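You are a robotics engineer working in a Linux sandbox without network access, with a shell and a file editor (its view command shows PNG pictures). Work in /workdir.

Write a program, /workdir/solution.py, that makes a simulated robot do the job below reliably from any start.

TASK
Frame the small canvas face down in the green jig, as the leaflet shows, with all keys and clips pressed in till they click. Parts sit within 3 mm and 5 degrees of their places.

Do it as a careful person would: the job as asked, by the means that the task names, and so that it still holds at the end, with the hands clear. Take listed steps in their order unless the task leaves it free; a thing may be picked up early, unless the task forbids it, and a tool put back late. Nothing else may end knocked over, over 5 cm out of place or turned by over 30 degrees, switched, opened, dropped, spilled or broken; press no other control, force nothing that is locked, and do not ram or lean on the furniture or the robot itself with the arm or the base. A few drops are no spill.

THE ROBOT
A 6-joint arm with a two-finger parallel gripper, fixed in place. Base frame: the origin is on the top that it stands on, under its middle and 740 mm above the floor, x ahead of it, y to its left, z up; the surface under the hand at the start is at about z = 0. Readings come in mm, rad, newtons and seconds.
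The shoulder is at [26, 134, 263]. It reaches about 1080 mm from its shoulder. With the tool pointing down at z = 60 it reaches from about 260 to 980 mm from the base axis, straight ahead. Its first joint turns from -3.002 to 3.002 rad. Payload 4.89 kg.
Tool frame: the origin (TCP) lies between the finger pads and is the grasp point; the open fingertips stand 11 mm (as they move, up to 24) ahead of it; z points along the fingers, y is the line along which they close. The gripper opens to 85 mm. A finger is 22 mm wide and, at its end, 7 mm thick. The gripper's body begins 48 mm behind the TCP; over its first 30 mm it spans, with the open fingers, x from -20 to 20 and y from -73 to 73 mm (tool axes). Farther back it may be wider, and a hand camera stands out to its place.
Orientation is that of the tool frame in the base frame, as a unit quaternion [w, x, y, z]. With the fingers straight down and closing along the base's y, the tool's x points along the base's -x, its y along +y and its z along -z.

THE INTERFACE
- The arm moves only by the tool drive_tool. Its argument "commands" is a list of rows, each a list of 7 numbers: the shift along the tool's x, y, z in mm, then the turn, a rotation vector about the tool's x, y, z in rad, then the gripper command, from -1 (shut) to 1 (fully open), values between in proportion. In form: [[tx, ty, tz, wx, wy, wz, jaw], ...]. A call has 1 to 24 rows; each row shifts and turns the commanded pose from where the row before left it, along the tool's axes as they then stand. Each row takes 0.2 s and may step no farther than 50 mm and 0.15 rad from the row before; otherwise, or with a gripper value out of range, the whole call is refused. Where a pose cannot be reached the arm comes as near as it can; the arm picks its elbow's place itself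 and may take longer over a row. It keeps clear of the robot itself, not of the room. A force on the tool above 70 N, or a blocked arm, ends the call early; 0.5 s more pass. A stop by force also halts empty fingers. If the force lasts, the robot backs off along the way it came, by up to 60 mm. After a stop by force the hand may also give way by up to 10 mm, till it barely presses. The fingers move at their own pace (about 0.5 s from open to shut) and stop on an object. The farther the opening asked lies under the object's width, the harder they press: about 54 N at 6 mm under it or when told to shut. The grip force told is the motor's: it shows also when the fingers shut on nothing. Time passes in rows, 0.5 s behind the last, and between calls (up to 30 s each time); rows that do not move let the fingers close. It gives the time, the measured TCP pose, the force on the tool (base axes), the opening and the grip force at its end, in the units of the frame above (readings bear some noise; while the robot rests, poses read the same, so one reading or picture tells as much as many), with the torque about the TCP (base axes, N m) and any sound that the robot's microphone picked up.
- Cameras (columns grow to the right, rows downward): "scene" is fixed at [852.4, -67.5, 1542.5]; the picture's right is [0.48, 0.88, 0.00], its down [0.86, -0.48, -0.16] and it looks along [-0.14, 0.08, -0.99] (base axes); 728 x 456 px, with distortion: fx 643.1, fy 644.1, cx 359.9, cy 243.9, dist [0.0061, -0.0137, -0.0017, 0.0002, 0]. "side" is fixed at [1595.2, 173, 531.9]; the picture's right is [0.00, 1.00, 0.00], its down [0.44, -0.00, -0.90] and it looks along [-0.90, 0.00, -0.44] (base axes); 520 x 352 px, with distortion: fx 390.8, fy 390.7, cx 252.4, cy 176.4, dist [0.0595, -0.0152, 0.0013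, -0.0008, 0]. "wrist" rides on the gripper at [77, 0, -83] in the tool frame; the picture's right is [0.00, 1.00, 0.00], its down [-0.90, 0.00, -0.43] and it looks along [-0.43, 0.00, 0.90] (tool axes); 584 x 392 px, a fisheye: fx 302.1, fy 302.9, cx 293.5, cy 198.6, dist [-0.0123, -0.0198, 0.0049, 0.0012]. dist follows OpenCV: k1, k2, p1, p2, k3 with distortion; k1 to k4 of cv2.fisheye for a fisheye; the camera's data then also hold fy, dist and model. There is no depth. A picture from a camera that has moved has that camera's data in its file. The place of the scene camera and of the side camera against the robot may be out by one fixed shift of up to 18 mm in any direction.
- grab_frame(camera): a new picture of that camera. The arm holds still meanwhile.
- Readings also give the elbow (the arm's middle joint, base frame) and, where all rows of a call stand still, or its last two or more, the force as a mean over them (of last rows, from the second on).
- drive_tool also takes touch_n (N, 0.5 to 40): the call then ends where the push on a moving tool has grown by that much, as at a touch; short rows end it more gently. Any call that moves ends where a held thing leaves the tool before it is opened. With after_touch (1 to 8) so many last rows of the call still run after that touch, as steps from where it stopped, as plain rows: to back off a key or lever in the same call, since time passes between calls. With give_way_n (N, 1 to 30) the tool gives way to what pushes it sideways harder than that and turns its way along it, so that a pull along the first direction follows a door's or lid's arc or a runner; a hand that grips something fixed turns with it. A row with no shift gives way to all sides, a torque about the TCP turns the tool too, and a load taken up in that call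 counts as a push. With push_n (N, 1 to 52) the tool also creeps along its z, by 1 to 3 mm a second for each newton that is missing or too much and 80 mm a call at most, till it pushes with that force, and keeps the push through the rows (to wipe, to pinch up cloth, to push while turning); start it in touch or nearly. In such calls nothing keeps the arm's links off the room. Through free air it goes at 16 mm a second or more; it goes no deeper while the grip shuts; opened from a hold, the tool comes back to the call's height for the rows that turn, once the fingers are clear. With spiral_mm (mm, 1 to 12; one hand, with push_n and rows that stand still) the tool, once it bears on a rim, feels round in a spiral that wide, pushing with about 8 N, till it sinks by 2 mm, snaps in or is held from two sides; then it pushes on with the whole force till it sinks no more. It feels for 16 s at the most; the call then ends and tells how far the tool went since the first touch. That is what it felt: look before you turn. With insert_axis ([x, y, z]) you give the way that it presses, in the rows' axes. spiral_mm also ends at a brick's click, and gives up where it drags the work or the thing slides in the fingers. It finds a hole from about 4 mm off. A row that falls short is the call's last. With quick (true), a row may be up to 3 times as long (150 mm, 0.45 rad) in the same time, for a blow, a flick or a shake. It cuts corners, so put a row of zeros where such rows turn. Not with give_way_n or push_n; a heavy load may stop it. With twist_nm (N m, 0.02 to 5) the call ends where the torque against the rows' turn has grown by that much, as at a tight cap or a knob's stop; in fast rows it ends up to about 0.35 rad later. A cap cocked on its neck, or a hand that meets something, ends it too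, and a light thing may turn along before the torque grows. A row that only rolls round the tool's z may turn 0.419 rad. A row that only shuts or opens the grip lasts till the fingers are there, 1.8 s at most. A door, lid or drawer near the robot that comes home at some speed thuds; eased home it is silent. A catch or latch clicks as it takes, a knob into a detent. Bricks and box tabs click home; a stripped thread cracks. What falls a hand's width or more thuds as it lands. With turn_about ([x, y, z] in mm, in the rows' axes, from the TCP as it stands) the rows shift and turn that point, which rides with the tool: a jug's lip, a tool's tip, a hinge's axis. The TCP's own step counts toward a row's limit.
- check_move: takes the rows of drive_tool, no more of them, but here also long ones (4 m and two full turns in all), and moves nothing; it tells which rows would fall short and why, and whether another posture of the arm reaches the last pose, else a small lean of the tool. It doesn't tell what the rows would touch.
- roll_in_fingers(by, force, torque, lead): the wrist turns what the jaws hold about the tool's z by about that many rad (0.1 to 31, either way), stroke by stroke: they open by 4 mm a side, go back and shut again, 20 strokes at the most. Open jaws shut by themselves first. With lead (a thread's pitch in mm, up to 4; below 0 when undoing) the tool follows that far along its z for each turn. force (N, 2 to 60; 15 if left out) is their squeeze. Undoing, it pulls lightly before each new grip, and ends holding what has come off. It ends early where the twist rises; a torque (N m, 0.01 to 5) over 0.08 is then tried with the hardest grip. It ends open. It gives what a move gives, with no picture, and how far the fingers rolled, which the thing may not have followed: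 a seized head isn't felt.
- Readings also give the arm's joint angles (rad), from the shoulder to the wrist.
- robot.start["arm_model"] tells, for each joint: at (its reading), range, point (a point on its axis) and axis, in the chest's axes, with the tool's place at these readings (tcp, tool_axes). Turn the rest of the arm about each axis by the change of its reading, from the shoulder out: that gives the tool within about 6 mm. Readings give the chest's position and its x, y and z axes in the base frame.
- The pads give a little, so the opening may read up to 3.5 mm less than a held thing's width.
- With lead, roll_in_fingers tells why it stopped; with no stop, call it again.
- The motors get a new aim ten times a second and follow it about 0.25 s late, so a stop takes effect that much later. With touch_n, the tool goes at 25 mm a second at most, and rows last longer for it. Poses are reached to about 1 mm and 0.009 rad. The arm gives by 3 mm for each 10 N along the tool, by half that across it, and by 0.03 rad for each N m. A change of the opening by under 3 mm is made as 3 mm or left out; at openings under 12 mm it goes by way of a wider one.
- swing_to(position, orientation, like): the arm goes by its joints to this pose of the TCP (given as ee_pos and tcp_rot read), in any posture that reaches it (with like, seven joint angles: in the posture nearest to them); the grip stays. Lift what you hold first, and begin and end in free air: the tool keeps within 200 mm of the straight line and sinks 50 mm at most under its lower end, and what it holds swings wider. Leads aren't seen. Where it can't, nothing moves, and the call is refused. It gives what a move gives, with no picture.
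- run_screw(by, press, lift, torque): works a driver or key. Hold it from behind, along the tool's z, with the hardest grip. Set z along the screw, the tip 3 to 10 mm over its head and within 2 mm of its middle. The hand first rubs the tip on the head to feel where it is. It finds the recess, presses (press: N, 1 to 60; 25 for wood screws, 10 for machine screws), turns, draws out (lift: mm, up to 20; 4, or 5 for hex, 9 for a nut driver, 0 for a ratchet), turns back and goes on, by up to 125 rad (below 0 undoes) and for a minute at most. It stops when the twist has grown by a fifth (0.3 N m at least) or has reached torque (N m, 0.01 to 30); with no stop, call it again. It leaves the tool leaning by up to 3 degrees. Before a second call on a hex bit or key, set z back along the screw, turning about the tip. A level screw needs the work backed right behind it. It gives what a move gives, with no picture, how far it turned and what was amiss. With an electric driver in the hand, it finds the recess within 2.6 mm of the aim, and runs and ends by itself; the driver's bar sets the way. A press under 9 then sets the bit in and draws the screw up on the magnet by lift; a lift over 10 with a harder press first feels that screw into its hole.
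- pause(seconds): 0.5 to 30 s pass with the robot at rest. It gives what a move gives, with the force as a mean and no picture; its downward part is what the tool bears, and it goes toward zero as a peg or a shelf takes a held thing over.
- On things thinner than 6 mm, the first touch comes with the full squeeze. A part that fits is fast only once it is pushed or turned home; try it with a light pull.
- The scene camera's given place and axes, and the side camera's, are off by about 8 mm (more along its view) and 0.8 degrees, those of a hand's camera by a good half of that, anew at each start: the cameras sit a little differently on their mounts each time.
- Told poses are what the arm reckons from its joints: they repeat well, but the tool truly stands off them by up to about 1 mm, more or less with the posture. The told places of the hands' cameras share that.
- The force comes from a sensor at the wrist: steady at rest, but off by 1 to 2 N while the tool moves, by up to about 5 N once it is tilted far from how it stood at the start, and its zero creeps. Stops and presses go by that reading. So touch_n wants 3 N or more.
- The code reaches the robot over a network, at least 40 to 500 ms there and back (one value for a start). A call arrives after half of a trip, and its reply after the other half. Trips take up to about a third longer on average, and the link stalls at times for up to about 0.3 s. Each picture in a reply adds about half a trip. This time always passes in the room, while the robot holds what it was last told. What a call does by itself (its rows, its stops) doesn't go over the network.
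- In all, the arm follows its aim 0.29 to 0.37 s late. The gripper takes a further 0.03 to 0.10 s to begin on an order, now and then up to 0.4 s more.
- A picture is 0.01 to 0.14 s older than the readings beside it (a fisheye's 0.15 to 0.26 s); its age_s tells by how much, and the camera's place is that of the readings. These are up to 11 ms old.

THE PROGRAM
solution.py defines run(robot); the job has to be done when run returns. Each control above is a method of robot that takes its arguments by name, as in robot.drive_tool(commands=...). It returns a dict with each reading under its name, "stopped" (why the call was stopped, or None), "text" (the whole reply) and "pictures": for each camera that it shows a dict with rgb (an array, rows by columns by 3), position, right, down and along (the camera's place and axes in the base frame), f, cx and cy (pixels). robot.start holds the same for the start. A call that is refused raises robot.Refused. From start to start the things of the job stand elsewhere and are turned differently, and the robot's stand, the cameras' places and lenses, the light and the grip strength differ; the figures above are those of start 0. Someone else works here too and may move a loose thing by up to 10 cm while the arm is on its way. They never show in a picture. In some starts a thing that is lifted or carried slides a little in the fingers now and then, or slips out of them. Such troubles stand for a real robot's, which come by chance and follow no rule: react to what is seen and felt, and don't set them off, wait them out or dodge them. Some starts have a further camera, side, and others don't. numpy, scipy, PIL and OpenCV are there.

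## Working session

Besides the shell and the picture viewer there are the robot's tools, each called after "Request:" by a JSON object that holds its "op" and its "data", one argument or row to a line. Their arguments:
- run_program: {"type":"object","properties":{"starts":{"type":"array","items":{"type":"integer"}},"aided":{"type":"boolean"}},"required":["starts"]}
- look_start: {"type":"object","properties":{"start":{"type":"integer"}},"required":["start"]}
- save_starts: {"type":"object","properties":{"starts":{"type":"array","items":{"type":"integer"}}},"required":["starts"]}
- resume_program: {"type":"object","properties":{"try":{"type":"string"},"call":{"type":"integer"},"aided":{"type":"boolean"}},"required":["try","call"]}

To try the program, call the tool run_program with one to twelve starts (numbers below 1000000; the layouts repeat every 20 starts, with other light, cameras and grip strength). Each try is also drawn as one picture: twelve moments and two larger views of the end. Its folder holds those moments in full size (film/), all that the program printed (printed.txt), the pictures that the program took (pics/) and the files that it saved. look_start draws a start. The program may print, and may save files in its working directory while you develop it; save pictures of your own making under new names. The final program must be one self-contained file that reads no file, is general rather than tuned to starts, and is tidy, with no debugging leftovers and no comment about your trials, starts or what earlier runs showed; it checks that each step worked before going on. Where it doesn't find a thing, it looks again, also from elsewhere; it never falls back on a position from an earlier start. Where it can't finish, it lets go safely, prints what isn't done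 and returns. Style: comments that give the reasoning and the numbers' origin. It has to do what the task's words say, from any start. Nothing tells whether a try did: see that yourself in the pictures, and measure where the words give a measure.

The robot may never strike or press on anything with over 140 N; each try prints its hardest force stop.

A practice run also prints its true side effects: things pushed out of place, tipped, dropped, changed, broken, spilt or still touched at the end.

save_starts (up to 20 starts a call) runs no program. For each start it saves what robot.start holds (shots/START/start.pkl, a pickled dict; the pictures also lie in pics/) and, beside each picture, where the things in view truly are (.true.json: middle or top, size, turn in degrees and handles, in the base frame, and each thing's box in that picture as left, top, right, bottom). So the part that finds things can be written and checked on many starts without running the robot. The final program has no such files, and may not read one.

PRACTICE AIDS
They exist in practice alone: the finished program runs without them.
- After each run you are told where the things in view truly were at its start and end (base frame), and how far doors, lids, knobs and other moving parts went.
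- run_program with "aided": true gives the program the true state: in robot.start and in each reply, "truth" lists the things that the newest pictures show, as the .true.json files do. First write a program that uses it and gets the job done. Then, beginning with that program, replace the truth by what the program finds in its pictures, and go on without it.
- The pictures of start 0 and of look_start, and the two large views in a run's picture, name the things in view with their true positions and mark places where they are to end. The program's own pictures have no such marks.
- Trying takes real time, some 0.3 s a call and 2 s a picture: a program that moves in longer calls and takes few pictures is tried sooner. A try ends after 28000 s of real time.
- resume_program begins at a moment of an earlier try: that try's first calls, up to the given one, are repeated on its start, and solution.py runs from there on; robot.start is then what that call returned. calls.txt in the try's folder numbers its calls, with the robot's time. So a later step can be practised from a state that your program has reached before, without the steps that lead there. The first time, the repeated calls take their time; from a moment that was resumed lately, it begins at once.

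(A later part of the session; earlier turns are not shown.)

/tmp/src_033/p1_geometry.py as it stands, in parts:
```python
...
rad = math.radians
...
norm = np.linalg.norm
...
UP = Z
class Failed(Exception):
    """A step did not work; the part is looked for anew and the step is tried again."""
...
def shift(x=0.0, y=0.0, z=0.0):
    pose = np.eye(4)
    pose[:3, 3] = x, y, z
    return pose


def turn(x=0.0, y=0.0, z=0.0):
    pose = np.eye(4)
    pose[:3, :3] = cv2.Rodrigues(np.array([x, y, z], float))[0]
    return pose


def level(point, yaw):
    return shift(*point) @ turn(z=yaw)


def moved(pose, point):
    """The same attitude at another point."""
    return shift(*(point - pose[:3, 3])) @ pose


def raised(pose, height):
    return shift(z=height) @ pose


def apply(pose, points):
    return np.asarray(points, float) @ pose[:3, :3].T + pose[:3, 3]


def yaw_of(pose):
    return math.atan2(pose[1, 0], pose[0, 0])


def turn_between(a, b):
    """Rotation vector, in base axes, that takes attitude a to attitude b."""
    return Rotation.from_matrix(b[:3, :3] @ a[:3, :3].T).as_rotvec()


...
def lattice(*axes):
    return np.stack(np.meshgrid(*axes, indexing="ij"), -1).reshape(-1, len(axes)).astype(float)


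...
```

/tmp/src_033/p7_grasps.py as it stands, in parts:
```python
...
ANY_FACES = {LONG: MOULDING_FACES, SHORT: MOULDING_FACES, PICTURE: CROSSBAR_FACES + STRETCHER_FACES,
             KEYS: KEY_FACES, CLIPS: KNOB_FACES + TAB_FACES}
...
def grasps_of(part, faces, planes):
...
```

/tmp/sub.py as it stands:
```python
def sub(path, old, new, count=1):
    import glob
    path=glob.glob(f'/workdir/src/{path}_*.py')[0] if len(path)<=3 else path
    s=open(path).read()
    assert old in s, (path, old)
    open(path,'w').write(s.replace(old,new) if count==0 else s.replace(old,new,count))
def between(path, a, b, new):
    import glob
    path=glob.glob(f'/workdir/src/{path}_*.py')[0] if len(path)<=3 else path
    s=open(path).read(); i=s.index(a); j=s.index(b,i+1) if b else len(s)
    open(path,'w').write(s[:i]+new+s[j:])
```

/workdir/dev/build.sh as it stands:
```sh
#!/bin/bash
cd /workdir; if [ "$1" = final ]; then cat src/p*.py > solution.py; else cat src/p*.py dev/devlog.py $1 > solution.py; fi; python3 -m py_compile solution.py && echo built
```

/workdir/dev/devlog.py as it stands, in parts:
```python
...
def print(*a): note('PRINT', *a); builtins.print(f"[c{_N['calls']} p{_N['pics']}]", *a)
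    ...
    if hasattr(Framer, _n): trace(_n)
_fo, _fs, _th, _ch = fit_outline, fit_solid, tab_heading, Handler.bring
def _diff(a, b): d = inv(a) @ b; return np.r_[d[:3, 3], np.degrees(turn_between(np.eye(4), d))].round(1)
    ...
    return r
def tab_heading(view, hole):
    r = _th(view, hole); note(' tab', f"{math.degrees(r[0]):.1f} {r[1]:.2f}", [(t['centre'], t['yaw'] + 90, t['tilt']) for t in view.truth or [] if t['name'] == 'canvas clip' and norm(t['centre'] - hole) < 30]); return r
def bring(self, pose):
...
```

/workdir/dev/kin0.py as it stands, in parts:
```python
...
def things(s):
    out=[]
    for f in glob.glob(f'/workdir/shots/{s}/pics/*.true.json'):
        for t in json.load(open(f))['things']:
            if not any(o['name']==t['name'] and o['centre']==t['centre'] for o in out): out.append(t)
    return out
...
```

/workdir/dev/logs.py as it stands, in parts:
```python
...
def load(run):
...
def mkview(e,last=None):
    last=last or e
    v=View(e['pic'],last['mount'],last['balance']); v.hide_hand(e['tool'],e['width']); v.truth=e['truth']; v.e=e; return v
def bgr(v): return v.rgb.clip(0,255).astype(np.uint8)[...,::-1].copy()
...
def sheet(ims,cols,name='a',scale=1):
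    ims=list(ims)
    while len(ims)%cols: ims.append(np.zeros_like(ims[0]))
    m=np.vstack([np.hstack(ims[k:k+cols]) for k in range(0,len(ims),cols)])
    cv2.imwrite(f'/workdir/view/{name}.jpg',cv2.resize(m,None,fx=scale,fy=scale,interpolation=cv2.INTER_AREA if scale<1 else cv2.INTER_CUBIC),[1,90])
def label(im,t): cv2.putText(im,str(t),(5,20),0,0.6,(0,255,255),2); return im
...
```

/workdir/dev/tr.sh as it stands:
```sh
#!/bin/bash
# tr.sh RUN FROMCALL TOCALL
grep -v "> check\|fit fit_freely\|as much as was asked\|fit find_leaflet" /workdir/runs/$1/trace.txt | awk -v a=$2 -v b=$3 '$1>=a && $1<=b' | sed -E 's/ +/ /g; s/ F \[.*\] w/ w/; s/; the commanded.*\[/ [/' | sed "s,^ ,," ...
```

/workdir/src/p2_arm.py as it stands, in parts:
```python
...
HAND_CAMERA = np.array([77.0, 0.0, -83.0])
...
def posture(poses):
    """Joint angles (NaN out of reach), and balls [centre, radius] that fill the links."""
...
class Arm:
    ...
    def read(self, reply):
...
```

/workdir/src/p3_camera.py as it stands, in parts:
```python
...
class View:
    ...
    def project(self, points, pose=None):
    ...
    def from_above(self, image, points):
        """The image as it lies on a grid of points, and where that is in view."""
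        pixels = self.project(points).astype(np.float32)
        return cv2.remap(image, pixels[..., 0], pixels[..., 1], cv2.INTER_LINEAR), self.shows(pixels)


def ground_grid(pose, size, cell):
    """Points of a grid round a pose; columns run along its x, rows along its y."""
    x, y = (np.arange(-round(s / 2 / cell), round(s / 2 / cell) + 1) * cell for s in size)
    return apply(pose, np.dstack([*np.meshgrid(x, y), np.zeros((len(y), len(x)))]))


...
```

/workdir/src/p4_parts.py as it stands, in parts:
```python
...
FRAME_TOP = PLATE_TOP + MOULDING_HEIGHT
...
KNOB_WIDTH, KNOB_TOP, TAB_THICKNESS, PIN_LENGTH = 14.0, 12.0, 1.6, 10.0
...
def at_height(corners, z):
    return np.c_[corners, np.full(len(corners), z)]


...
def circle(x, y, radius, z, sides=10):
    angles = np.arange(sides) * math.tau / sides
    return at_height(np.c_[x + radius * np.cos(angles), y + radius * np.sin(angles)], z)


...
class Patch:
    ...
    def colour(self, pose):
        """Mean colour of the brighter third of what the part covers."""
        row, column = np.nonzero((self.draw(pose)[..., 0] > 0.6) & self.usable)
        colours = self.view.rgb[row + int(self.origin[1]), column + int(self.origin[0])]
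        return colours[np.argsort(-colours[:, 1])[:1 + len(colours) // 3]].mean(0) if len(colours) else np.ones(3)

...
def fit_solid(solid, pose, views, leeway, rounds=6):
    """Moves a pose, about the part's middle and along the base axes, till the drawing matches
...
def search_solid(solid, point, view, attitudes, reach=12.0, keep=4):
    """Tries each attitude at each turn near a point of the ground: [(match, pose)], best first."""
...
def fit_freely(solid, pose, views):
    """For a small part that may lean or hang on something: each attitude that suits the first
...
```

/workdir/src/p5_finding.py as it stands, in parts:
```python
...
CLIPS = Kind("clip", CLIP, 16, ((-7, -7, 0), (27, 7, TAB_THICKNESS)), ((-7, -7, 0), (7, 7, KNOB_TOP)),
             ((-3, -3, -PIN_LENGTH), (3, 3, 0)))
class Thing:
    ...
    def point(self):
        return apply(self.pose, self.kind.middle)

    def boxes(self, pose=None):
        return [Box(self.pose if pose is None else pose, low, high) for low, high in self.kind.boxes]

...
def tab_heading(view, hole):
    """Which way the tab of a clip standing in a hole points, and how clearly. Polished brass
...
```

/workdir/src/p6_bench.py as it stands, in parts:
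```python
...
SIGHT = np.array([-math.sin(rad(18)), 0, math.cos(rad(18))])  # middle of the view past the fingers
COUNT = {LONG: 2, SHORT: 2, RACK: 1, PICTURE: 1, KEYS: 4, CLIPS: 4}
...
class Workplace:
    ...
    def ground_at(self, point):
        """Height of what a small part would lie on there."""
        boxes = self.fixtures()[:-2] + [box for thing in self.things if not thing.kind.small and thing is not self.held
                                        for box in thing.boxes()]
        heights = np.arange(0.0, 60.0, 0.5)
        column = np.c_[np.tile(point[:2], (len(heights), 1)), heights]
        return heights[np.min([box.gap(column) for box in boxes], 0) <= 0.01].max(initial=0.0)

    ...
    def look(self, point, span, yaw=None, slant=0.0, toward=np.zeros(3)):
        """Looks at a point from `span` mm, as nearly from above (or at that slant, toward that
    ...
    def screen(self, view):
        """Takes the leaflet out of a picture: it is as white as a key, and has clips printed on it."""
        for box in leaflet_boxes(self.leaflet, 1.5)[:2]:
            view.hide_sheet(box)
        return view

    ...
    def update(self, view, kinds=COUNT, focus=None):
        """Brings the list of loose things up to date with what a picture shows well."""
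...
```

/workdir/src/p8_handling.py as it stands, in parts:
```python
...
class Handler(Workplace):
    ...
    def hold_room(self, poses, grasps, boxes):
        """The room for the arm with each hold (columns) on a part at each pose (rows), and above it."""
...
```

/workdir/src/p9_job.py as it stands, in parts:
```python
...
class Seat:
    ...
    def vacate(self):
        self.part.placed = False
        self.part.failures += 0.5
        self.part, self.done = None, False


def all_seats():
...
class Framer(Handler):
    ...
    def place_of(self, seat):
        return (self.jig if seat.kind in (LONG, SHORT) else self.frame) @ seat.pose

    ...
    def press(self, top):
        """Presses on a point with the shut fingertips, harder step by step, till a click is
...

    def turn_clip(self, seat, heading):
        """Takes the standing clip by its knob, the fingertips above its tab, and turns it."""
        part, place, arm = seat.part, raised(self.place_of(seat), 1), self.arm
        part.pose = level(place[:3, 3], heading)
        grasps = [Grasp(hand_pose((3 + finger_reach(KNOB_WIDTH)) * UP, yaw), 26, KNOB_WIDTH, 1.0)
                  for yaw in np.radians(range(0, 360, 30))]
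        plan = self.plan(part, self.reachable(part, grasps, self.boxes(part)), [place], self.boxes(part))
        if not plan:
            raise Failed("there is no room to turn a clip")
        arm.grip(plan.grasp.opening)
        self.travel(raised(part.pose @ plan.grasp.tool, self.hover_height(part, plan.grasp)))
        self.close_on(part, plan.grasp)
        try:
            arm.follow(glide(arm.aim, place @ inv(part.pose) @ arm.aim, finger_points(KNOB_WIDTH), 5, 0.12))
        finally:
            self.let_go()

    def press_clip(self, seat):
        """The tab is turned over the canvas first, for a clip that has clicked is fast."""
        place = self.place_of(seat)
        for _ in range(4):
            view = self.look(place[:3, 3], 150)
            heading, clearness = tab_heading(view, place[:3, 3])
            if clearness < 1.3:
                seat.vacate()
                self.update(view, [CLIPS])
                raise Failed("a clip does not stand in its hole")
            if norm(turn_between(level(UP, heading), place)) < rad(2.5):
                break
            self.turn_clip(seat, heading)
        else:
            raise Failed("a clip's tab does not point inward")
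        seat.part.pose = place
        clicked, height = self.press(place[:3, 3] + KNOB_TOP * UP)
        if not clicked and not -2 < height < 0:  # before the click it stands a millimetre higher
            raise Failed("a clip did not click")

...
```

```bash
cd /workdir; cat dev/lib.py; cat > /tmp/tabset.py <<'EOF'
exec(open('/workdir/dev/logs.py').read())
import glob
S=[]
for run in sorted(glob.glob('/workdir/runs/0[23][0-9]_*')):
    run=os.path.basename(run)
    if run[:3]<'025' or not os.path.exists(f'/workdir/runs/{run}/log.pkl'): continue
    try: L=load(run)
    except Exception as ex: print(run,ex); continue
    for i,e in enumerate(L):
        if not e['by'].startswith('look<press_clip') or e.get('frame') is None or not e['truth']: continue
        v=mkview(e)
        seats=[e['frame']@s.pose for s in all_seats()[-4:]]
        c=[norm(v.project(p[:3,3])-v.project(apply(e['tool'],HAND_CAMERA+150*SIGHT))) for p in seats]
        p=seats[int(np.argmin(c))]
        t=[t for t in e['truth'] if t['name']=='canvas clip' and norm(t['centre']-p[:3,3])<30]
        if len(t)!=1: continue
        S.append(dict(run=run,i=i,e=e,place=p,truth=t[0]))
pickle.dump(S,open('/tmp/tabset.pkl','wb')); print(len(S)); print(S[0]['truth'])
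EOF
python3 /tmp/tabset.py
```

```text
import glob,sys,pickle,time
for f in sorted(glob.glob('/workdir/src/p*.py')): exec(compile(open(f).read(),f,'exec'))
np.set_printoptions(precision=2, suppress=True, linewidth=170)
89
{'name': 'canvas clip', 'centre': [532.0, 188.0, 38.0], 'size': [14.0, 34.0, 22.0], 'yaw': -71.0, 'tilt': 0, 'foot_top_z': [28.0, 49.0]}
```

```bash
cd /workdir; export OMP_NUM_THREADS=1 OPENBLAS_NUM_THREADS=1; cat > /tmp/tab1.py <<'EOF'
exec(open('/workdir/dev/logs.py').read())
S=pickle.load(open('/tmp/tabset.pkl','rb'))
def wrap(a): return (a+180)%360-180
ims=[]
for s in S:
    v=mkview(s['e']); hole=s['place'][:3,3]
    h,c=tab_heading(v,hole); s['err']=wrap(math.degrees(h)-s['truth']['yaw']-90); s['h']=h
for s in sorted(S,key=lambda s:-abs(s['err']))[:12]:
    v=mkview(s['e']); hole=s['place'][:3,3]
    pose=level(hole+2.4*UP,rad(s['truth']['yaw']+90))
    g=ground_grid(pose@shift(10),(50,34),0.15)
    im=v.from_above(v.rgb,g)[0].clip(0,255).astype(np.uint8)[...,::-1].copy()
    for x,y in [(-7,-7),(27,-7),(27,7),(-7,7),(0,0)]:
        cv2.circle(im,(round((x-10+25)/.15),round((y+17)/.15)),2,(0,0,255),-1)
    ims.append(label(im,f"{s['run'][4:]} {s['i']} {s['err']:.1f}"))
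sheet(ims,4)
e=np.array([s['err'] for s in S]); print(e.std(),np.sort(np.abs(e))[-10:])
EOF
python3 /tmp/tab1.py
```

```text
1.8449732442329243 [3.  3.  3.5 3.5 3.5 3.5 4.5 5.5 5.5 5.5]
```

View /workdir/view/a.jpg

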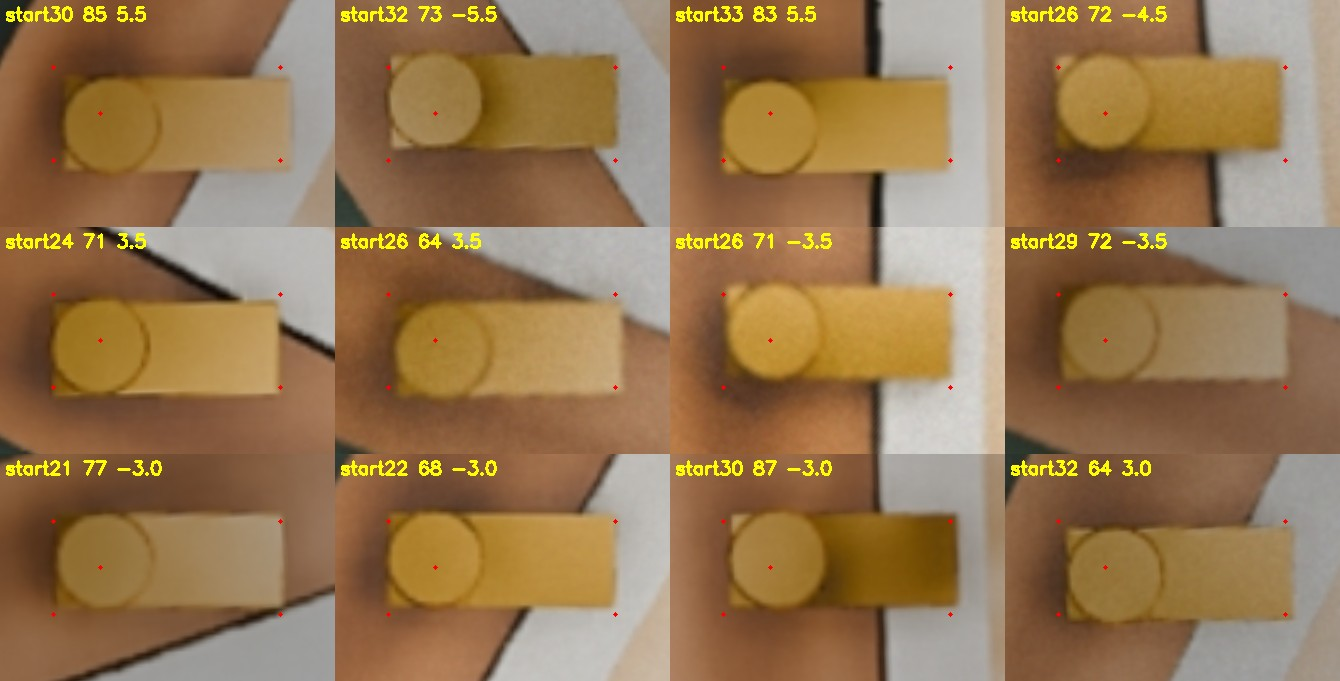

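```bash
cd /workdir; export OMP_NUM_THREADS=1 OPENBLAS_NUM_THREADS=1; cat > /tmp/tab2.py <<'EOF'
exec(open('/workdir/dev/logs.py').read())
S=pickle.load(open('/tmp/tabset.pkl','rb'))
def wrap(a): return (a+180)%360-180
def find_tab(view, hole, x0=-5, blur=0.7, d=0.6):
    image = cv2.GaussianBlur(view.rgb, (0, 0), blur)
    edges = [((x, 7 * side, 0), (0, d, 0)) for x in range(x0, 27) for side in (-1, 1)]
    edges += [((27, y, 0), (d, 0, 0)) for y in range(-6, 7)]
    points, across = (np.array(column, float) for column in zip(*edges))
    def best(pose, offsets, angles):
        poses = np.array([pose @ shift(13) @ turn(z=a) @ shift(-13) if len(angles) < 100 else pose @ turn(z=a) for a in angles])[:, None] @ np.array([shift(*o) for o in lattice(offsets, offsets)])
        poses = poses.reshape(-1, 4, 4)
        one, other = (cv2.remap(image, view.project((points + side * across) @ poses[:, :3, :3].transpose(0, 2, 1) + poses[:, None, :3, 3]).astype(np.float32), None, cv2.INTER_LINEAR) for side in (-1, 1))
        scores = np.sqrt(norm(one - other, axis=-1)).mean(1)
        return poses[scores.argmax()], scores.max() / np.median(scores)
    pose, c = best(shift(*hole + (TAB_THICKNESS + 0.6) * UP), np.arange(-2, 2.1, 0.8), np.radians(range(0, 360, 2)))
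    pose, _ = best(pose, np.arange(-1, 1.1, 0.2), np.radians(np.arange(-4, 4.1, 0.25)))
    return pose, c
for x0,blur,d in ((9,.7,.6),(3,.7,.6),(-5,.7,.6),(3,.7,.4),(3,1,.7)):
    E=[];C=[];O=[];t=time.time()
    for s in S:
        v=mkview(s['e']); hole=s['place'][:3,3]
        p,c=find_tab(v,hole,x0,blur,d); E.append(wrap(math.degrees(yaw_of(p))-s['truth']['yaw']-90)); C.append(c); O.append((p[:2,3]-hole[:2]))
    e=np.array(E); print(x0,blur,d,e.std().round(2),np.sort(np.abs(e))[-6:],min(C),np.std(O,0),(time.time()-t)/len(S))
# empty holes
for s in S[:10]:
    v=mkview(s['e']); print(round(find_tab(v,apply(s['place'],(0,45,0)),3)[1],2),end=' ')
EOF
python3 /tmp/tab2.py
```

```text
9 0.7 0.6 0.78 [1.5  1.5  1.5  1.75 2.   2.25] 2.7088196 [0.73 0.66] 0.1292646788479237
3 0.7 0.6 0.79 [1.5  1.5  1.5  2.   2.25 2.25] 2.496286 [0.73 0.66] 0.15172453140944578
-5 0.7 0.6 0.6 [1.   1.   1.5  1.75 1.75 2.  ] 2.22298 [0.74 0.65] 0.16579162404778297
3 0.7 0.4 0.8 [1.5  1.5  1.75 1.75 2.   2.25] 2.5648525 [0.73 0.66] 0.13632659162028452
3 1 0.7 0.85 [1.5  1.5  1.75 1.75 2.   2.5 ] 2.3658066 [0.73 0.66] 0.14088675145352825
2.01 2.13 1.86 1.87 1.87 1.87 2.93 2.02 1.96 1.69 
```

```bash
cd /workdir; export OMP_NUM_THREADS=1 OPENBLAS_NUM_THREADS=1; cat > /tmp/tab3.py <<'EOF'
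exec(open('/workdir/dev/logs.py').read())
S=pickle.load(open('/tmp/tabset.pkl','rb'))
def wrap(a): return (a+180)%360-180
def find_tab(view, hole):
    image = cv2.GaussianBlur(view.rgb, (0, 0), 0.7)
    points = np.array([(x, y, TAB_THICKNESS) for y in (-7, 7) for x in range(-5, 27)]
                      + [(27, y, TAB_THICKNESS) for y in np.linspace(-6, 6, 16)])
    across = 0.6 * np.repeat([Y, Y, X], [32, 32, 16], 0)

    def contrasts(poses):
        sides = np.stack([points - across, points + across])[:, None] @ poses[:, :3, :3].transpose(0, 2, 1)
        one, other = (cv2.remap(image, pixels, None, cv2.INTER_LINEAR)
                      for pixels in view.project(sides + poses[:, None, :3, 3]).astype(np.float32))
        return norm(one - other, axis=-1)

    pose = shift(*hole + 0.6 * UP)
    for pivot, angles, offsets in ((0, np.arange(0, 360, 2), np.linspace(-2, 2, 6)),
                                   (11, np.linspace(-4, 4, 33), np.linspace(-1, 1, 11))):
        turns = np.array([pose @ shift(pivot) @ turn(z=rad(angle)) @ shift(-pivot) for angle in angles])
        poses = (turns[:, None] @ np.array([shift(*offset) for offset in lattice(offsets, offsets)])).reshape(-1, 4, 4)
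        pose = poses[np.sqrt(contrasts(poses)).mean(1).argmax()]
    return pose, contrasts(pose[None])[0]
P=[];N=[];E=[]
for s in S:
    v=mkview(s['e']); hole=s['place'][:3,3]
    p,c=find_tab(v,hole); E.append(wrap(math.degrees(yaw_of(p))-s['truth']['yaw']-90)); P.append(c)
    for d in (45,-45): N.append(find_tab(v,apply(s['place'],(0,d,0)))[1])
e=np.array(E); print(e.std().round(2),np.sort(np.abs(e))[-6:])
P=np.array(P);N=np.array(N)
for q in (20,30,40,50):
    print(q,np.sort(np.percentile(P,q,axis=1))[:6],np.sort(np.percentile(N,q,axis=1))[-8:],np.median(np.percentile(N,q,axis=1)))
f=lambda A:np.min([np.median(A[:,a:b],1) for a,b in((0,32),(32,64),(64,80))],0)
print(np.sort(f(P))[:6],np.sort(f(N))[-8:],np.median(f(N)))
EOF
python3 /tmp/tab3.py
```

```text
0.61 [1.25 1.25 1.25 1.75 1.75 2.  ]
20 [21.19 21.83 22.7  23.7  23.7  23.74] [3.66 3.69 3.8  4.19 4.24 4.41 4.6  4.73] 2.304049
30 [27.23 29.15 29.3  29.81 30.16 30.37] [ 6.14  6.24  6.74  6.74  6.97  8.49 14.27 32.27] 3.13644
40 [29.1  30.95 32.82 33.4  34.61 36.71] [20.81 21.05 21.28 25.86 28.   30.58 34.08 52.48] 3.9677424
50 [30.78 34.87 35.93 36.31 38.52 41.35] [44.91 46.5  47.34 58.15 59.25 59.52 62.49 66.69] 4.9215007
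[24.84 27.22 27.71 30.89 31.24 31.73] [ 5.3   5.49  5.52  5.61  5.82  5.97  6.15 23.43] 2.8749146
```

```bash
cd /workdir; export OMP_NUM_THREADS=1 OPENBLAS_NUM_THREADS=1; sed -i '/^P=\[\];N/,$d' /tmp/tab3.py; cat >> /tmp/tab3.py <<'EOF'
A=[];B=[]
for s in S:
    v=mkview(s['e']); hole=s['place'][:3,3]
    p,c=find_tab(v,hole); y=rad(s['truth']['yaw']+90); t=np.array(s['truth']['centre'])[:2]-10*np.array([math.cos(y),math.sin(y)])
    A.append(p[:2,3]-t); B.append(hole[:2]-t)
A=np.array(A);B=np.array(B); print(A.mean(0),A.std(0),B.mean(0),B.std(0), np.abs(A).max(),np.abs(B).max())
EOF
python3 /tmp/tab3.py
```

```text
[0.05 0.05] [0.55 0.64] [-0.13 -0.2 ] [0.86 0.87] 1.722188832998114 2.0775428549403046
```

```bash
cd /workdir; cat > /tmp/e17.py <<'EOF'
exec(open('/tmp/sub.py').read())
between('p5','def tab_heading(',None,'''def find_tab(view, hole):
    """The pose of a clip standing in a hole, or None. Polished brass can be as pale as the wood,
    so this goes by the tab's three edges, not its colour. The hole's place may be 2 mm off,
    which alone would turn the tab by 5 degrees, so place and turn are sought together."""
    image = cv2.GaussianBlur(view.rgb, (0, 0), 0.7)
    points = at_height([(x, y) for y in (-7, 7) for x in range(-5, 27)] + [(27, y) for y in np.linspace(-6, 6, 16)],
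                       TAB_THICKNESS)
    across = 0.6 * np.repeat([Y, X], [64, 16], 0)

    def contrasts(poses):
        sides = np.stack([points - across, points + across])[:, None] @ poses[:, :3, :3].transpose(0, 2, 1)
        one, other = (cv2.remap(image, pixels, None, cv2.INTER_LINEAR)
                      for pixels in view.project(sides + poses[:, None, :3, 3]).astype(np.float32))
        return norm(one - other, axis=-1)

    pose = shift(*hole + UP)
    for pivot, angles, offsets in ((0, np.arange(0, 360, 2), np.linspace(-2, 2, 6)),
                                   (11, np.linspace(-4, 4, 33), np.linspace(-1, 1, 11))):
        turns = np.array([pose @ shift(pivot) @ turn(z=rad(angle)) @ shift(-pivot) for angle in angles])
        poses = (turns[:, None] @ np.array([shift(*offset) for offset in lattice(offsets, offsets)])).reshape(-1, 4, 4)
        pose = poses[np.sqrt(contrasts(poses)).mean(1).argmax()]
    # Nearly all of a tab's edge differs by over 20 grey levels, bare wood by under 5.
    return pose if np.percentile(contrasts(pose[None]), 20) > 10 else None


''')
sub('p9','''    def turn_clip(self, seat, heading):
        """Takes the standing clip by its knob, the fingertips above its tab, and turns it."""
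        part, place, arm = seat.part, raised(self.place_of(seat), 1), self.arm
        part.pose = level(place[:3, 3], heading)
''','''    def turn_clip(self, part, place):
        """Takes the standing clip by its knob, the fingertips above its tab, and turns it."""
        arm = self.arm
''')
between('p9','''            heading, clearness = tab_heading''','''        if not clicked and not -2''','''            pose = find_tab(view, place[:3, 3])
            if pose is None:
                seat.vacate()
                self.update(view, [CLIPS])
                raise Failed("a clip does not stand in its hole")
            seat.part.pose = pose
            if norm(turn_between(pose, place)) < rad(2.5):
                break
            self.turn_clip(seat.part, moved(place, pose[:3, 3]))
        else:
            raise Failed("a clip's tab does not point inward")
        clicked, height = self.press(np.r_[pose[:2, 3], FRAME_TOP + KNOB_TOP])
''')
s=open('/workdir/dev/devlog.py').read()
s=s.replace("fit_solid, tab_heading,","fit_solid, find_tab,").replace("def tab_heading(view, hole):","def find_tab(view, hole):").replace('''f"{math.degrees(r[0]):.1f} {r[1]:.2f}"''','''r is not None and f"{math.degrees(yaw_of(r)):.1f} {r[:2, 3] - hole[:2]}"''')
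open('/workdir/dev/devlog.py','w').write(s)
EOF
python3 /tmp/e17.py; dev/build.sh; dev/tr.sh 033_start23 880 1040 | grep -v " fit " | head -60
```

```text
built
883 p99 make_way <clip [539. 22. -0.] m0.90 f3> <seat clip [-136. -0.]>
883 p99 PRINT trying again: a clip cannot be taken where it lies
883 p99 recover a clip
883 p99 fill <seat clip [-136. -0.]>
891 p101 make_way <clip [540. 22. -1.] m0.90 f4> <seat clip [-136. -0.]>
891 p101 PRINT trying again: a clip cannot be taken where it lies
891 p101 recover a clip
891 p101 fill <seat clip [-136. -0.]>
899 p103 make_way <clip [538. 22. 5.] m0.94 f5> <seat clip [-136. -0.]>
899 p103 PRINT trying again: a clip cannot be taken where it lies
899 p103 recover a clip
899 p103 fill <seat clip [-136. -0.]>
907 p105 make_way <clip [539. 21. 2.] m0.91 f6> <seat clip [-136. -0.]>
907 p105 PRINT trying again: a clip cannot be taken where it lies
907 p105 recover a clip
907 p105 fill <seat clip [-136. -0.]>
915 p107 make_way <clip [538. 22. 5.] m0.90 f7> <seat clip [-136. -0.]>
915 p107 PRINT trying again: a clip cannot be taken where it lies
915 p107 recover a clip
915 p107 fill <seat clip [-136. -0.]>
923 p109 make_way <clip [539. 21. 1.] m0.88 f8> <seat clip [-136. -0.]>
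923 p109 PRINT trying again: a clip cannot be taken where it lies
923 p109 recover a clip
923 p109 fill <seat clip [-136. -0.]>
931 p111 make_way <clip [540. 23. -1.] m0.87 f9> <seat clip [-136. -0.]>
931 p111 PRINT trying again: a clip cannot be taken where it lies
931 p111 recover a clip
931 p111 fill <seat clip [-136. -0.]>
939 p113 take <clip [538. 22. 5.] m0.90 f10> <g o40 w0.32>
945 p114 close_on <clip [538. 22. 5.] m0.90 f10> <g o40 w0.32>
957 p114 = [547.8 22.5 5.2]/175.5 w 11.7
957 p114 set_down [370. 60.3 7.2]/176.0
975 p116 take <clip [358. 60. 6.] m0.93 f10> <g o26 w1.04>
980 p117 close_on <clip [358. 60. 6.] m0.93 f10> <g o26 w1.04>
992 p117 = [365.4 66.3 5.9]/-149.0 w 14.1
992 p117 set_down [368.1 66. 7. ]/-149.3
1010 p119 take <clip [360. 59. 7.] m0.92 f10> <g o26 w0.74>
1014 p120 close_on <clip [360. 59. 7.] m0.92 f10> <g o26 w0.74>
1023 p120 = [367.6 64.5 6.4]/-149.3 w 14.1
1028 p121 sink [-135.6 0.6 37. ]/-30.0 13.0 1.5 
1032 p121 = True [-135. 0.3 38. ]/-29.9 w 14.1
1038 p122 tab 18.5 2.78 [([475.0, 51.0, 38.0], 17.0, 0)]
1038 p122 turn_clip <seat clip [-136. -0.]> 0.3228
1040 p122 close_on <clip [-128. -5. 38.] m0.92 f10> <g o26 w1.27>
```

```bash
cd /workdir; export OMP_NUM_THREADS=1 OPENBLAS_NUM_THREADS=1; cat dev/resume.py; cat > /tmp/far.py <<'EOF'
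exec(open('/workdir/dev/logs.py').read())
L=load('033_start23')
ims=[]
for i in (97,98,99,100,111,112):
    e=L[i]; v=mkview(e)
    t=[t for t in e['truth'] if t['name']=='canvas clip' and t['centre'][0]>900]
    print(i,e['by'][:30],t)
    c=v.project(np.array(t[0]['centre'])).astype(int)
    im=cv2.copyMakeBorder(bgr(v),100,100,100,100,0)[c[1]+40:c[1]+160,c[0]+20:c[0]+180]
    ims.append(cv2.resize(im,None,fx=2.5,fy=2.5,interpolation=cv2.INTER_CUBIC))
sheet(ims,3)
for i in range(96,114,2):
    for n,p,pl,m in L[i]['things']:
        if n=='clip' and p[0,3]>900: print(i,p[:3,3],p[2,:3],p[:3,0],round(m,2))
EOF
python3 /tmp/far.py
```

```text
def restore(robot, run, call):
    L = []
    with open(f'/workdir/runs/{run}/log.pkl', 'rb') as fh:
        while True:
            try: L.append(pickle.load(fh))
            except EOFError: break
    e = [x for x in L if x['call'] <= call][-1]
    f = Framer(_Robot(robot)); KIND = {k.name: k for k in COUNT}
    f.jig, f.leaflet, f.mount, f.gain, f.frame, f.leaflet_home, f.doubt = e['jig'], e['leaflet'], e['mount'], e['balance'], e['frame'], e['home'], 4.0
    for name, pose, placed, match in e['things']:
        t = Thing(KIND[name], pose, match, None); t.placed = placed; f.things.append(t)
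        if placed:
            seat = min((s for s in f.seats if s.kind is t.kind), key=lambda s: distance(f.jig @ s.pose, pose)); seat.part, seat.done = t, True
    if e['held']:
        f.arm.opening = 0.0; f.grasp = e['held'][1]; f.held_width = f.arm.width; f.release = 26
        f.held = Thing(KIND[e['held'][0]], np.eye(4), 1, None); f.held.pose = f.source = f.held_pose
    return f
97 look<inspect<fetch<fill<next_p [{'name': 'canvas clip', 'centre': [927.0, 541.0, 7.0], 'size': [14.0, 34.0, 22.0], 'yaw': -34.0, 'tilt': 90, 'foot_top_z': [0.0, 14.0]}]
98 look<size_up<inspect<fetch<fil [{'name': 'canvas clip', 'centre': [927.0, 541.0, 7.0], 'size': [14.0, 34.0, 22.0], 'yaw': -34.0, 'tilt': 90, 'foot_top_z': [0.0, 14.0]}]
99 look<inspect<fetch<fill<next_p [{'name': 'canvas clip', 'centre': [927.0, 541.0, 7.0], 'size': [14.0, 34.0, 22.0], 'yaw': -34.0, 'tilt': 90, 'foot_top_z': [0.0, 14.0]}]
100 look<size_up<inspect<fetch<fil [{'name': 'canvas clip', 'centre': [927.0, 541.0, 7.0], 'size': [14.0, 34.0, 22.0], 'yaw': -34.0, 'tilt': 90, 'foot_top_z': [0.0, 14.0]}]
111 look<inspect<fetch<fill<next_p [{'name': 'canvas clip', 'centre': [927.0, 541.0, 7.0], 'size': [14.0, 34.0, 22.0], 'yaw': -34.0, 'tilt': 90, 'foot_top_z': [0.0, 14.0]}]
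112 look<size_up<inspect<fetch<fil [{'name': 'canvas clip', 'centre': [927.0, 541.0, 7.0], 'size': [14.0, 34.0, 22.0], 'yaw': -34.0, 'tilt': 90, 'foot_top_z': [0.0, 14.0]}]
96 [932.89 546.77   7.  ] [ 0. -1.  0.] [-0.76 -0.65  0.  ] 0.86
98 [932.78 546.84   7.  ] [ 0. -1.  0.] [-0.76 -0.65  0.  ] 0.89
100 [932.74 546.85   7.  ] [ 0. -1.  0.] [-0.75 -0.66  0.  ] 0.87
102 [932.95 547.13   7.  ] [ 0. -1.  0.] [-0.76 -0.66  0.  ] 0.91
104 [932.69 546.86   7.  ] [ 0. -1.  0.] [-0.75 -0.66  0.  ] 0.92
106 [932.88 546.99   7.  ] [ 0. -1.  0.] [-0.76 -0.66  0.  ] 0.86
108 [932.48 546.84   7.  ] [ 0. -1.  0.] [-0.76 -0.65  0.  ] 0.88
110 [932.91 546.85   7.  ] [ 0. -1.  0.] [-0.76 -0.65  0.  ] 0.86
112 [932.57 546.91   7.  ] [ 0. -1.  0.] [-0.75 -0.66  0.  ] 0.83
```

View /workdir/view/a.jpg

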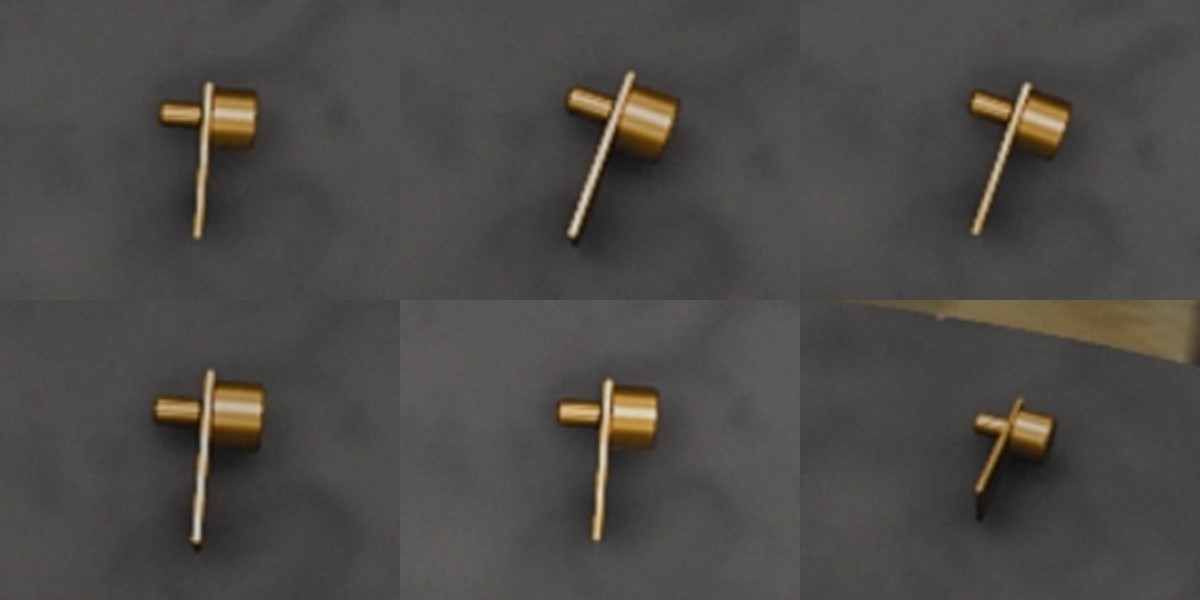

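```bash
cd /workdir; export OMP_NUM_THREADS=1 OPENBLAS_NUM_THREADS=1; cat > /tmp/far2.py <<'EOF'
exec(open('/workdir/dev/logs.py').read())
L=load('033_start23')
def framer(e):
    class R: 
        start=dict(tcp_rot=np.roll(Rotation.from_matrix(e['tool'][:3,:3]).as_quat(),1),ee_pos=e['tool'][:3,3],wrist_force=[0,0,0],moment=[0,0,0],gripper_width=85,stopped=None)
    f=Framer(R); KIND={k.name:k for k in COUNT}
    f.jig,f.leaflet,f.frame,f.doubt=e['jig'],e['leaflet'],e['frame'],4.
    for name,pose,placed,match in e['things']:
        t=Thing(KIND[name],pose,match,None); t.placed=placed; f.things.append(t)
    return f
e=L[98]; f=framer(e)
part=[t for t in f.things if t.kind is CLIPS and t.point[0]>900][0]
LEANS=np.radians([0,-15,15,-30,30,-45,45,-58,58,-66,66,-74,74])
for faces in ANY_FACES[CLIPS]:
    gs=grasps_of(part,[faces],[])
    if not gs: print('none',faces.axis); continue
    room=f.hold_room([part.pose],gs,f.boxes(part))[0]
    for g,r in zip(gs,room):
        T=part.pose@g.tool; j=posture(T[None])[0][0]; j2=posture(raised(T,45)[None])[0][0]
        if np.isfinite(j).all(): print(faces.axis,round(g.worth,2),'lean',round(math.degrees(math.acos(-T[2,2]))),'room',r.round(1),f.room([T],g.opening,f.boxes(part)).round(1),j,j2[2].round(2))
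EOF
python3 /tmp/far2.py
```

```text
none [0. 1. 0.]
[0. 0. 1.] 0.35 lean 30 room -99.0 [-99.] [0.38 1.4  0.55 2.45 1.41 2.85] 0.58
[0. 0. 1.] 0.35 lean 30 room 14.2 [14.2] [ 0.38  1.4   0.55  2.45  1.41 -0.29] 0.58
[0. 0. 1.] 0.2 lean 45 room -99.0 [-99.] [0.36 1.38 0.78 2.91 1.33 2.89] 0.82
[0. 0. 1.] 0.2 lean 45 room 18.6 [18.6] [ 0.36  1.38  0.78  2.91  1.33 -0.25] 0.82
[0. 0. 1.] 0.22 lean 58 room -99.0 [-99.] [0.34 1.45 0.8  3.23 1.26 2.94] 0.87
[0. 0. 1.] 0.22 lean 58 room -24.6 [-24.6] [ 0.34  1.45  0.8   3.23  1.26 -0.2 ] 0.87
[0. 0. 1.] 0.25 lean 66 room -99.0 [-99.] [0.34 1.52 0.76 3.4  1.23 2.98] 0.84
[0. 0. 1.] 0.25 lean 66 room -44.1 [-44.1] [ 0.34  1.52  0.76  3.4   1.23 -0.16] 0.84
[0. 0. 1.] 0.28 lean 74 room -99.0 [-99.] [0.33 1.62 0.65 3.54 1.21 3.03] 0.76
[0. 0. 1.] 0.28 lean 74 room -73.7 [-73.7] [ 0.33  1.62  0.65  3.54  1.21 -0.11] 0.76
[0. 0. 1.] -0.02 lean 74 room -99.0 [-99.] [0.33 1.61 0.66 3.54 1.21 3.03] 0.76
[0. 0. 1.] -0.02 lean 74 room -68.8 [-68.8] [ 0.33  1.61  0.66  3.54  1.21 -0.11] 0.76
```

```bash
cd /workdir; export OMP_NUM_THREADS=1 OPENBLAS_NUM_THREADS=1; cat > /tmp/su.py <<'EOF'
exec(open('/workdir/dev/logs.py').read())
import glob
def framer(e):
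    class R: 
        start=dict(tcp_rot=np.roll(Rotation.from_matrix(e['tool'][:3,:3]).as_quat(),1),ee_pos=e['tool'][:3,3],wrist_force=[0,0,0],moment=[0,0,0],gripper_width=85,stopped=None)
    f=Framer(R); KIND={k.name:k for k in COUNT}
    f.jig,f.leaflet,f.frame,f.doubt=e['jig'],e['leaflet'],e.get('frame'),4.
    for name,pose,placed,match in e['things']:
        t=Thing(KIND[name],pose,match,None); t.placed=placed; f.things.append(t)
    return f
runs=[os.path.basename(r) for r in sorted(glob.glob('/workdir/runs/033_*'))][int(sys.argv[1])::2]
for run in runs:
    L=load(run); n=0
    for i,e in enumerate(L):
        if not e['by'].startswith('look<size_up') or not e['truth']: continue
        f=framer(e); v1=f.screen(mkview(L[i-1])); v2=f.screen(mkview(e))
        aim=apply(e['tool'],HAND_CAMERA); d=e['tool'][:3,:3]@SIGHT
        part=min((t for t in f.things if t.kind.small and not t.placed),key=lambda t:norm(np.cross(t.point-aim,d)))
        T=[t for t in e['truth'] if norm(t['centre']-part.point)<20 and ('clip' in t['name'] or 'key' in t['name']) and 'holder' not in t['name']]
        if not T: continue
        n+=1
        if n>8: break
        T=T[0]; look=part.kind.look
        m0,p0=search_solid(look,np.r_[part.point[:2],f.ground_at(part.point)],v1,look.attitudes)[0]
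        pr,mr=fit_solid(look,p0,[v1,v2],(2,2,0,0,0,.1))
        pf,mf=fit_freely(look,p0,[v1,v2])
        ang=math.degrees(math.acos(np.dot(*[(v.pose[:3,3]-part.point)/norm(v.pose[:3,3]-part.point) for v in (v1,v2)])))
        print(run[4:],i,part.kind.name,'tilt',T['tilt'],'z',T['foot_top_z'],f'ang {ang:.0f} one {m0:.2f} rest {mr:.2f} free {mf:.2f}','er',(apply(pr,look.middle)-T['centre']).round(0),'ef',(apply(pf,look.middle)-T['centre']).round(0),'dturn',round(math.degrees(norm(turn_between(pr,pf)))),flush=True)
EOF
(python3 /tmp/su.py 0 > /tmp/su0.txt & python3 /tmp/su.py 1 > /tmp/su1.txt; wait); cat /tmp/su0.txt /tmp/su1.txt | tr -s ' '
```

```text
start21 86 clip tilt 90 z [0.0, 14.0] ang 25 one 0.93 rest 0.86 free 0.86 er [ 1. -1. 0.] ef [ 1. -1. -0.] dturn 3
start21 93 clip tilt 180 z [0.0, 22.0] ang 25 one 0.98 rest 0.82 free 0.86 er [1. 0. 0.] ef [ 1. -0. 3.] dturn 11
start21 104 clip tilt 180 z [0.0, 22.0] ang 25 one 0.98 rest 0.90 free 0.94 er [ 1. -0. 0.] ef [ 1. -0. 1.] dturn 16
start23 78 clip tilt 0 z [28.0, 49.0] ang 40 one 0.94 rest 0.50 free 0.93 er [ 0. -1. 6.] ef [-0. -1. -1.] dturn 180
start23 83 clip tilt 90 z [0.0, 14.0] ang 37 one 0.83 rest 0.82 free 0.88 er [-1. -2. 0.] ef [-1. -1. -2.] dturn 2
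start23 94 clip tilt 90 z [0.0, 14.0] ang 12 one 0.82 rest 0.79 free 0.85 er [-1. -2. 0.] ef [ 0. 0. -8.] dturn 37
start23 96 clip tilt 90 z [0.0, 14.0] ang 37 one 0.82 rest 0.84 free 0.89 er [-1. -2. 0.] ef [-1. -1. -2.] dturn 2
start23 98 clip tilt 90 z [0.0, 14.0] ang 13 one 0.83 rest 0.79 free 0.82 er [-1. -2. 0.] ef [-0. 0. -7.] dturn 29
start23 100 clip tilt 90 z [0.0, 14.0] ang 13 one 0.83 rest 0.84 free 0.86 er [-1. -2. 0.] ef [-1. 0. -6.] dturn 22
start23 102 clip tilt 90 z [0.0, 14.0] ang 38 one 0.92 rest 0.86 free 0.95 er [-1. -2. 0.] ef [-1. -1. -2.] dturn 1
start23 104 clip tilt 90 z [0.0, 14.0] ang 12 one 0.94 rest 0.92 free 0.93 er [-1. -2. 0.] ef [-0. -2. -3.] dturn 8
start32 52 clip tilt 123 z [-5.0, 24.0] ang 39 one 0.74 rest 0.62 free 0.85 er [ 1. 3. -2.] ef [ 1. 1. -1.] dturn 29
start32 88 clip tilt 0 z [28.0, 49.0] ang 40 one 0.95 rest 0.52 free 0.84 er [-1. -0. 6.] ef [ 0. -0. -0.] dturn 179
start28 25 key tilt 0 z [0.0, 16.0] ang 26 one 0.85 rest 0.86 free 0.88 er [-2. 0. 0.] ef [-2. 1. -0.] dturn 5
start30 76 clip tilt 90 z [0.0, 14.0] ang 37 one 0.87 rest 0.88 free 0.89 er [ 0. -0. 0.] ef [ 0. 0. -1.] dturn 1
start30 80 clip tilt 90 z [0.0, 14.0] ang 24 one 0.81 rest 0.83 free 0.83 er [ 0. -0. 0.] ef [ 0. 0. -1.] dturn 1
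start33 80 clip tilt 0 z [28.0, 49.0] ang 40 one 0.97 rest 0.51 free 0.83 er [-1. -1. 6.] ef [-0. -1. -0.] dturn 179
```

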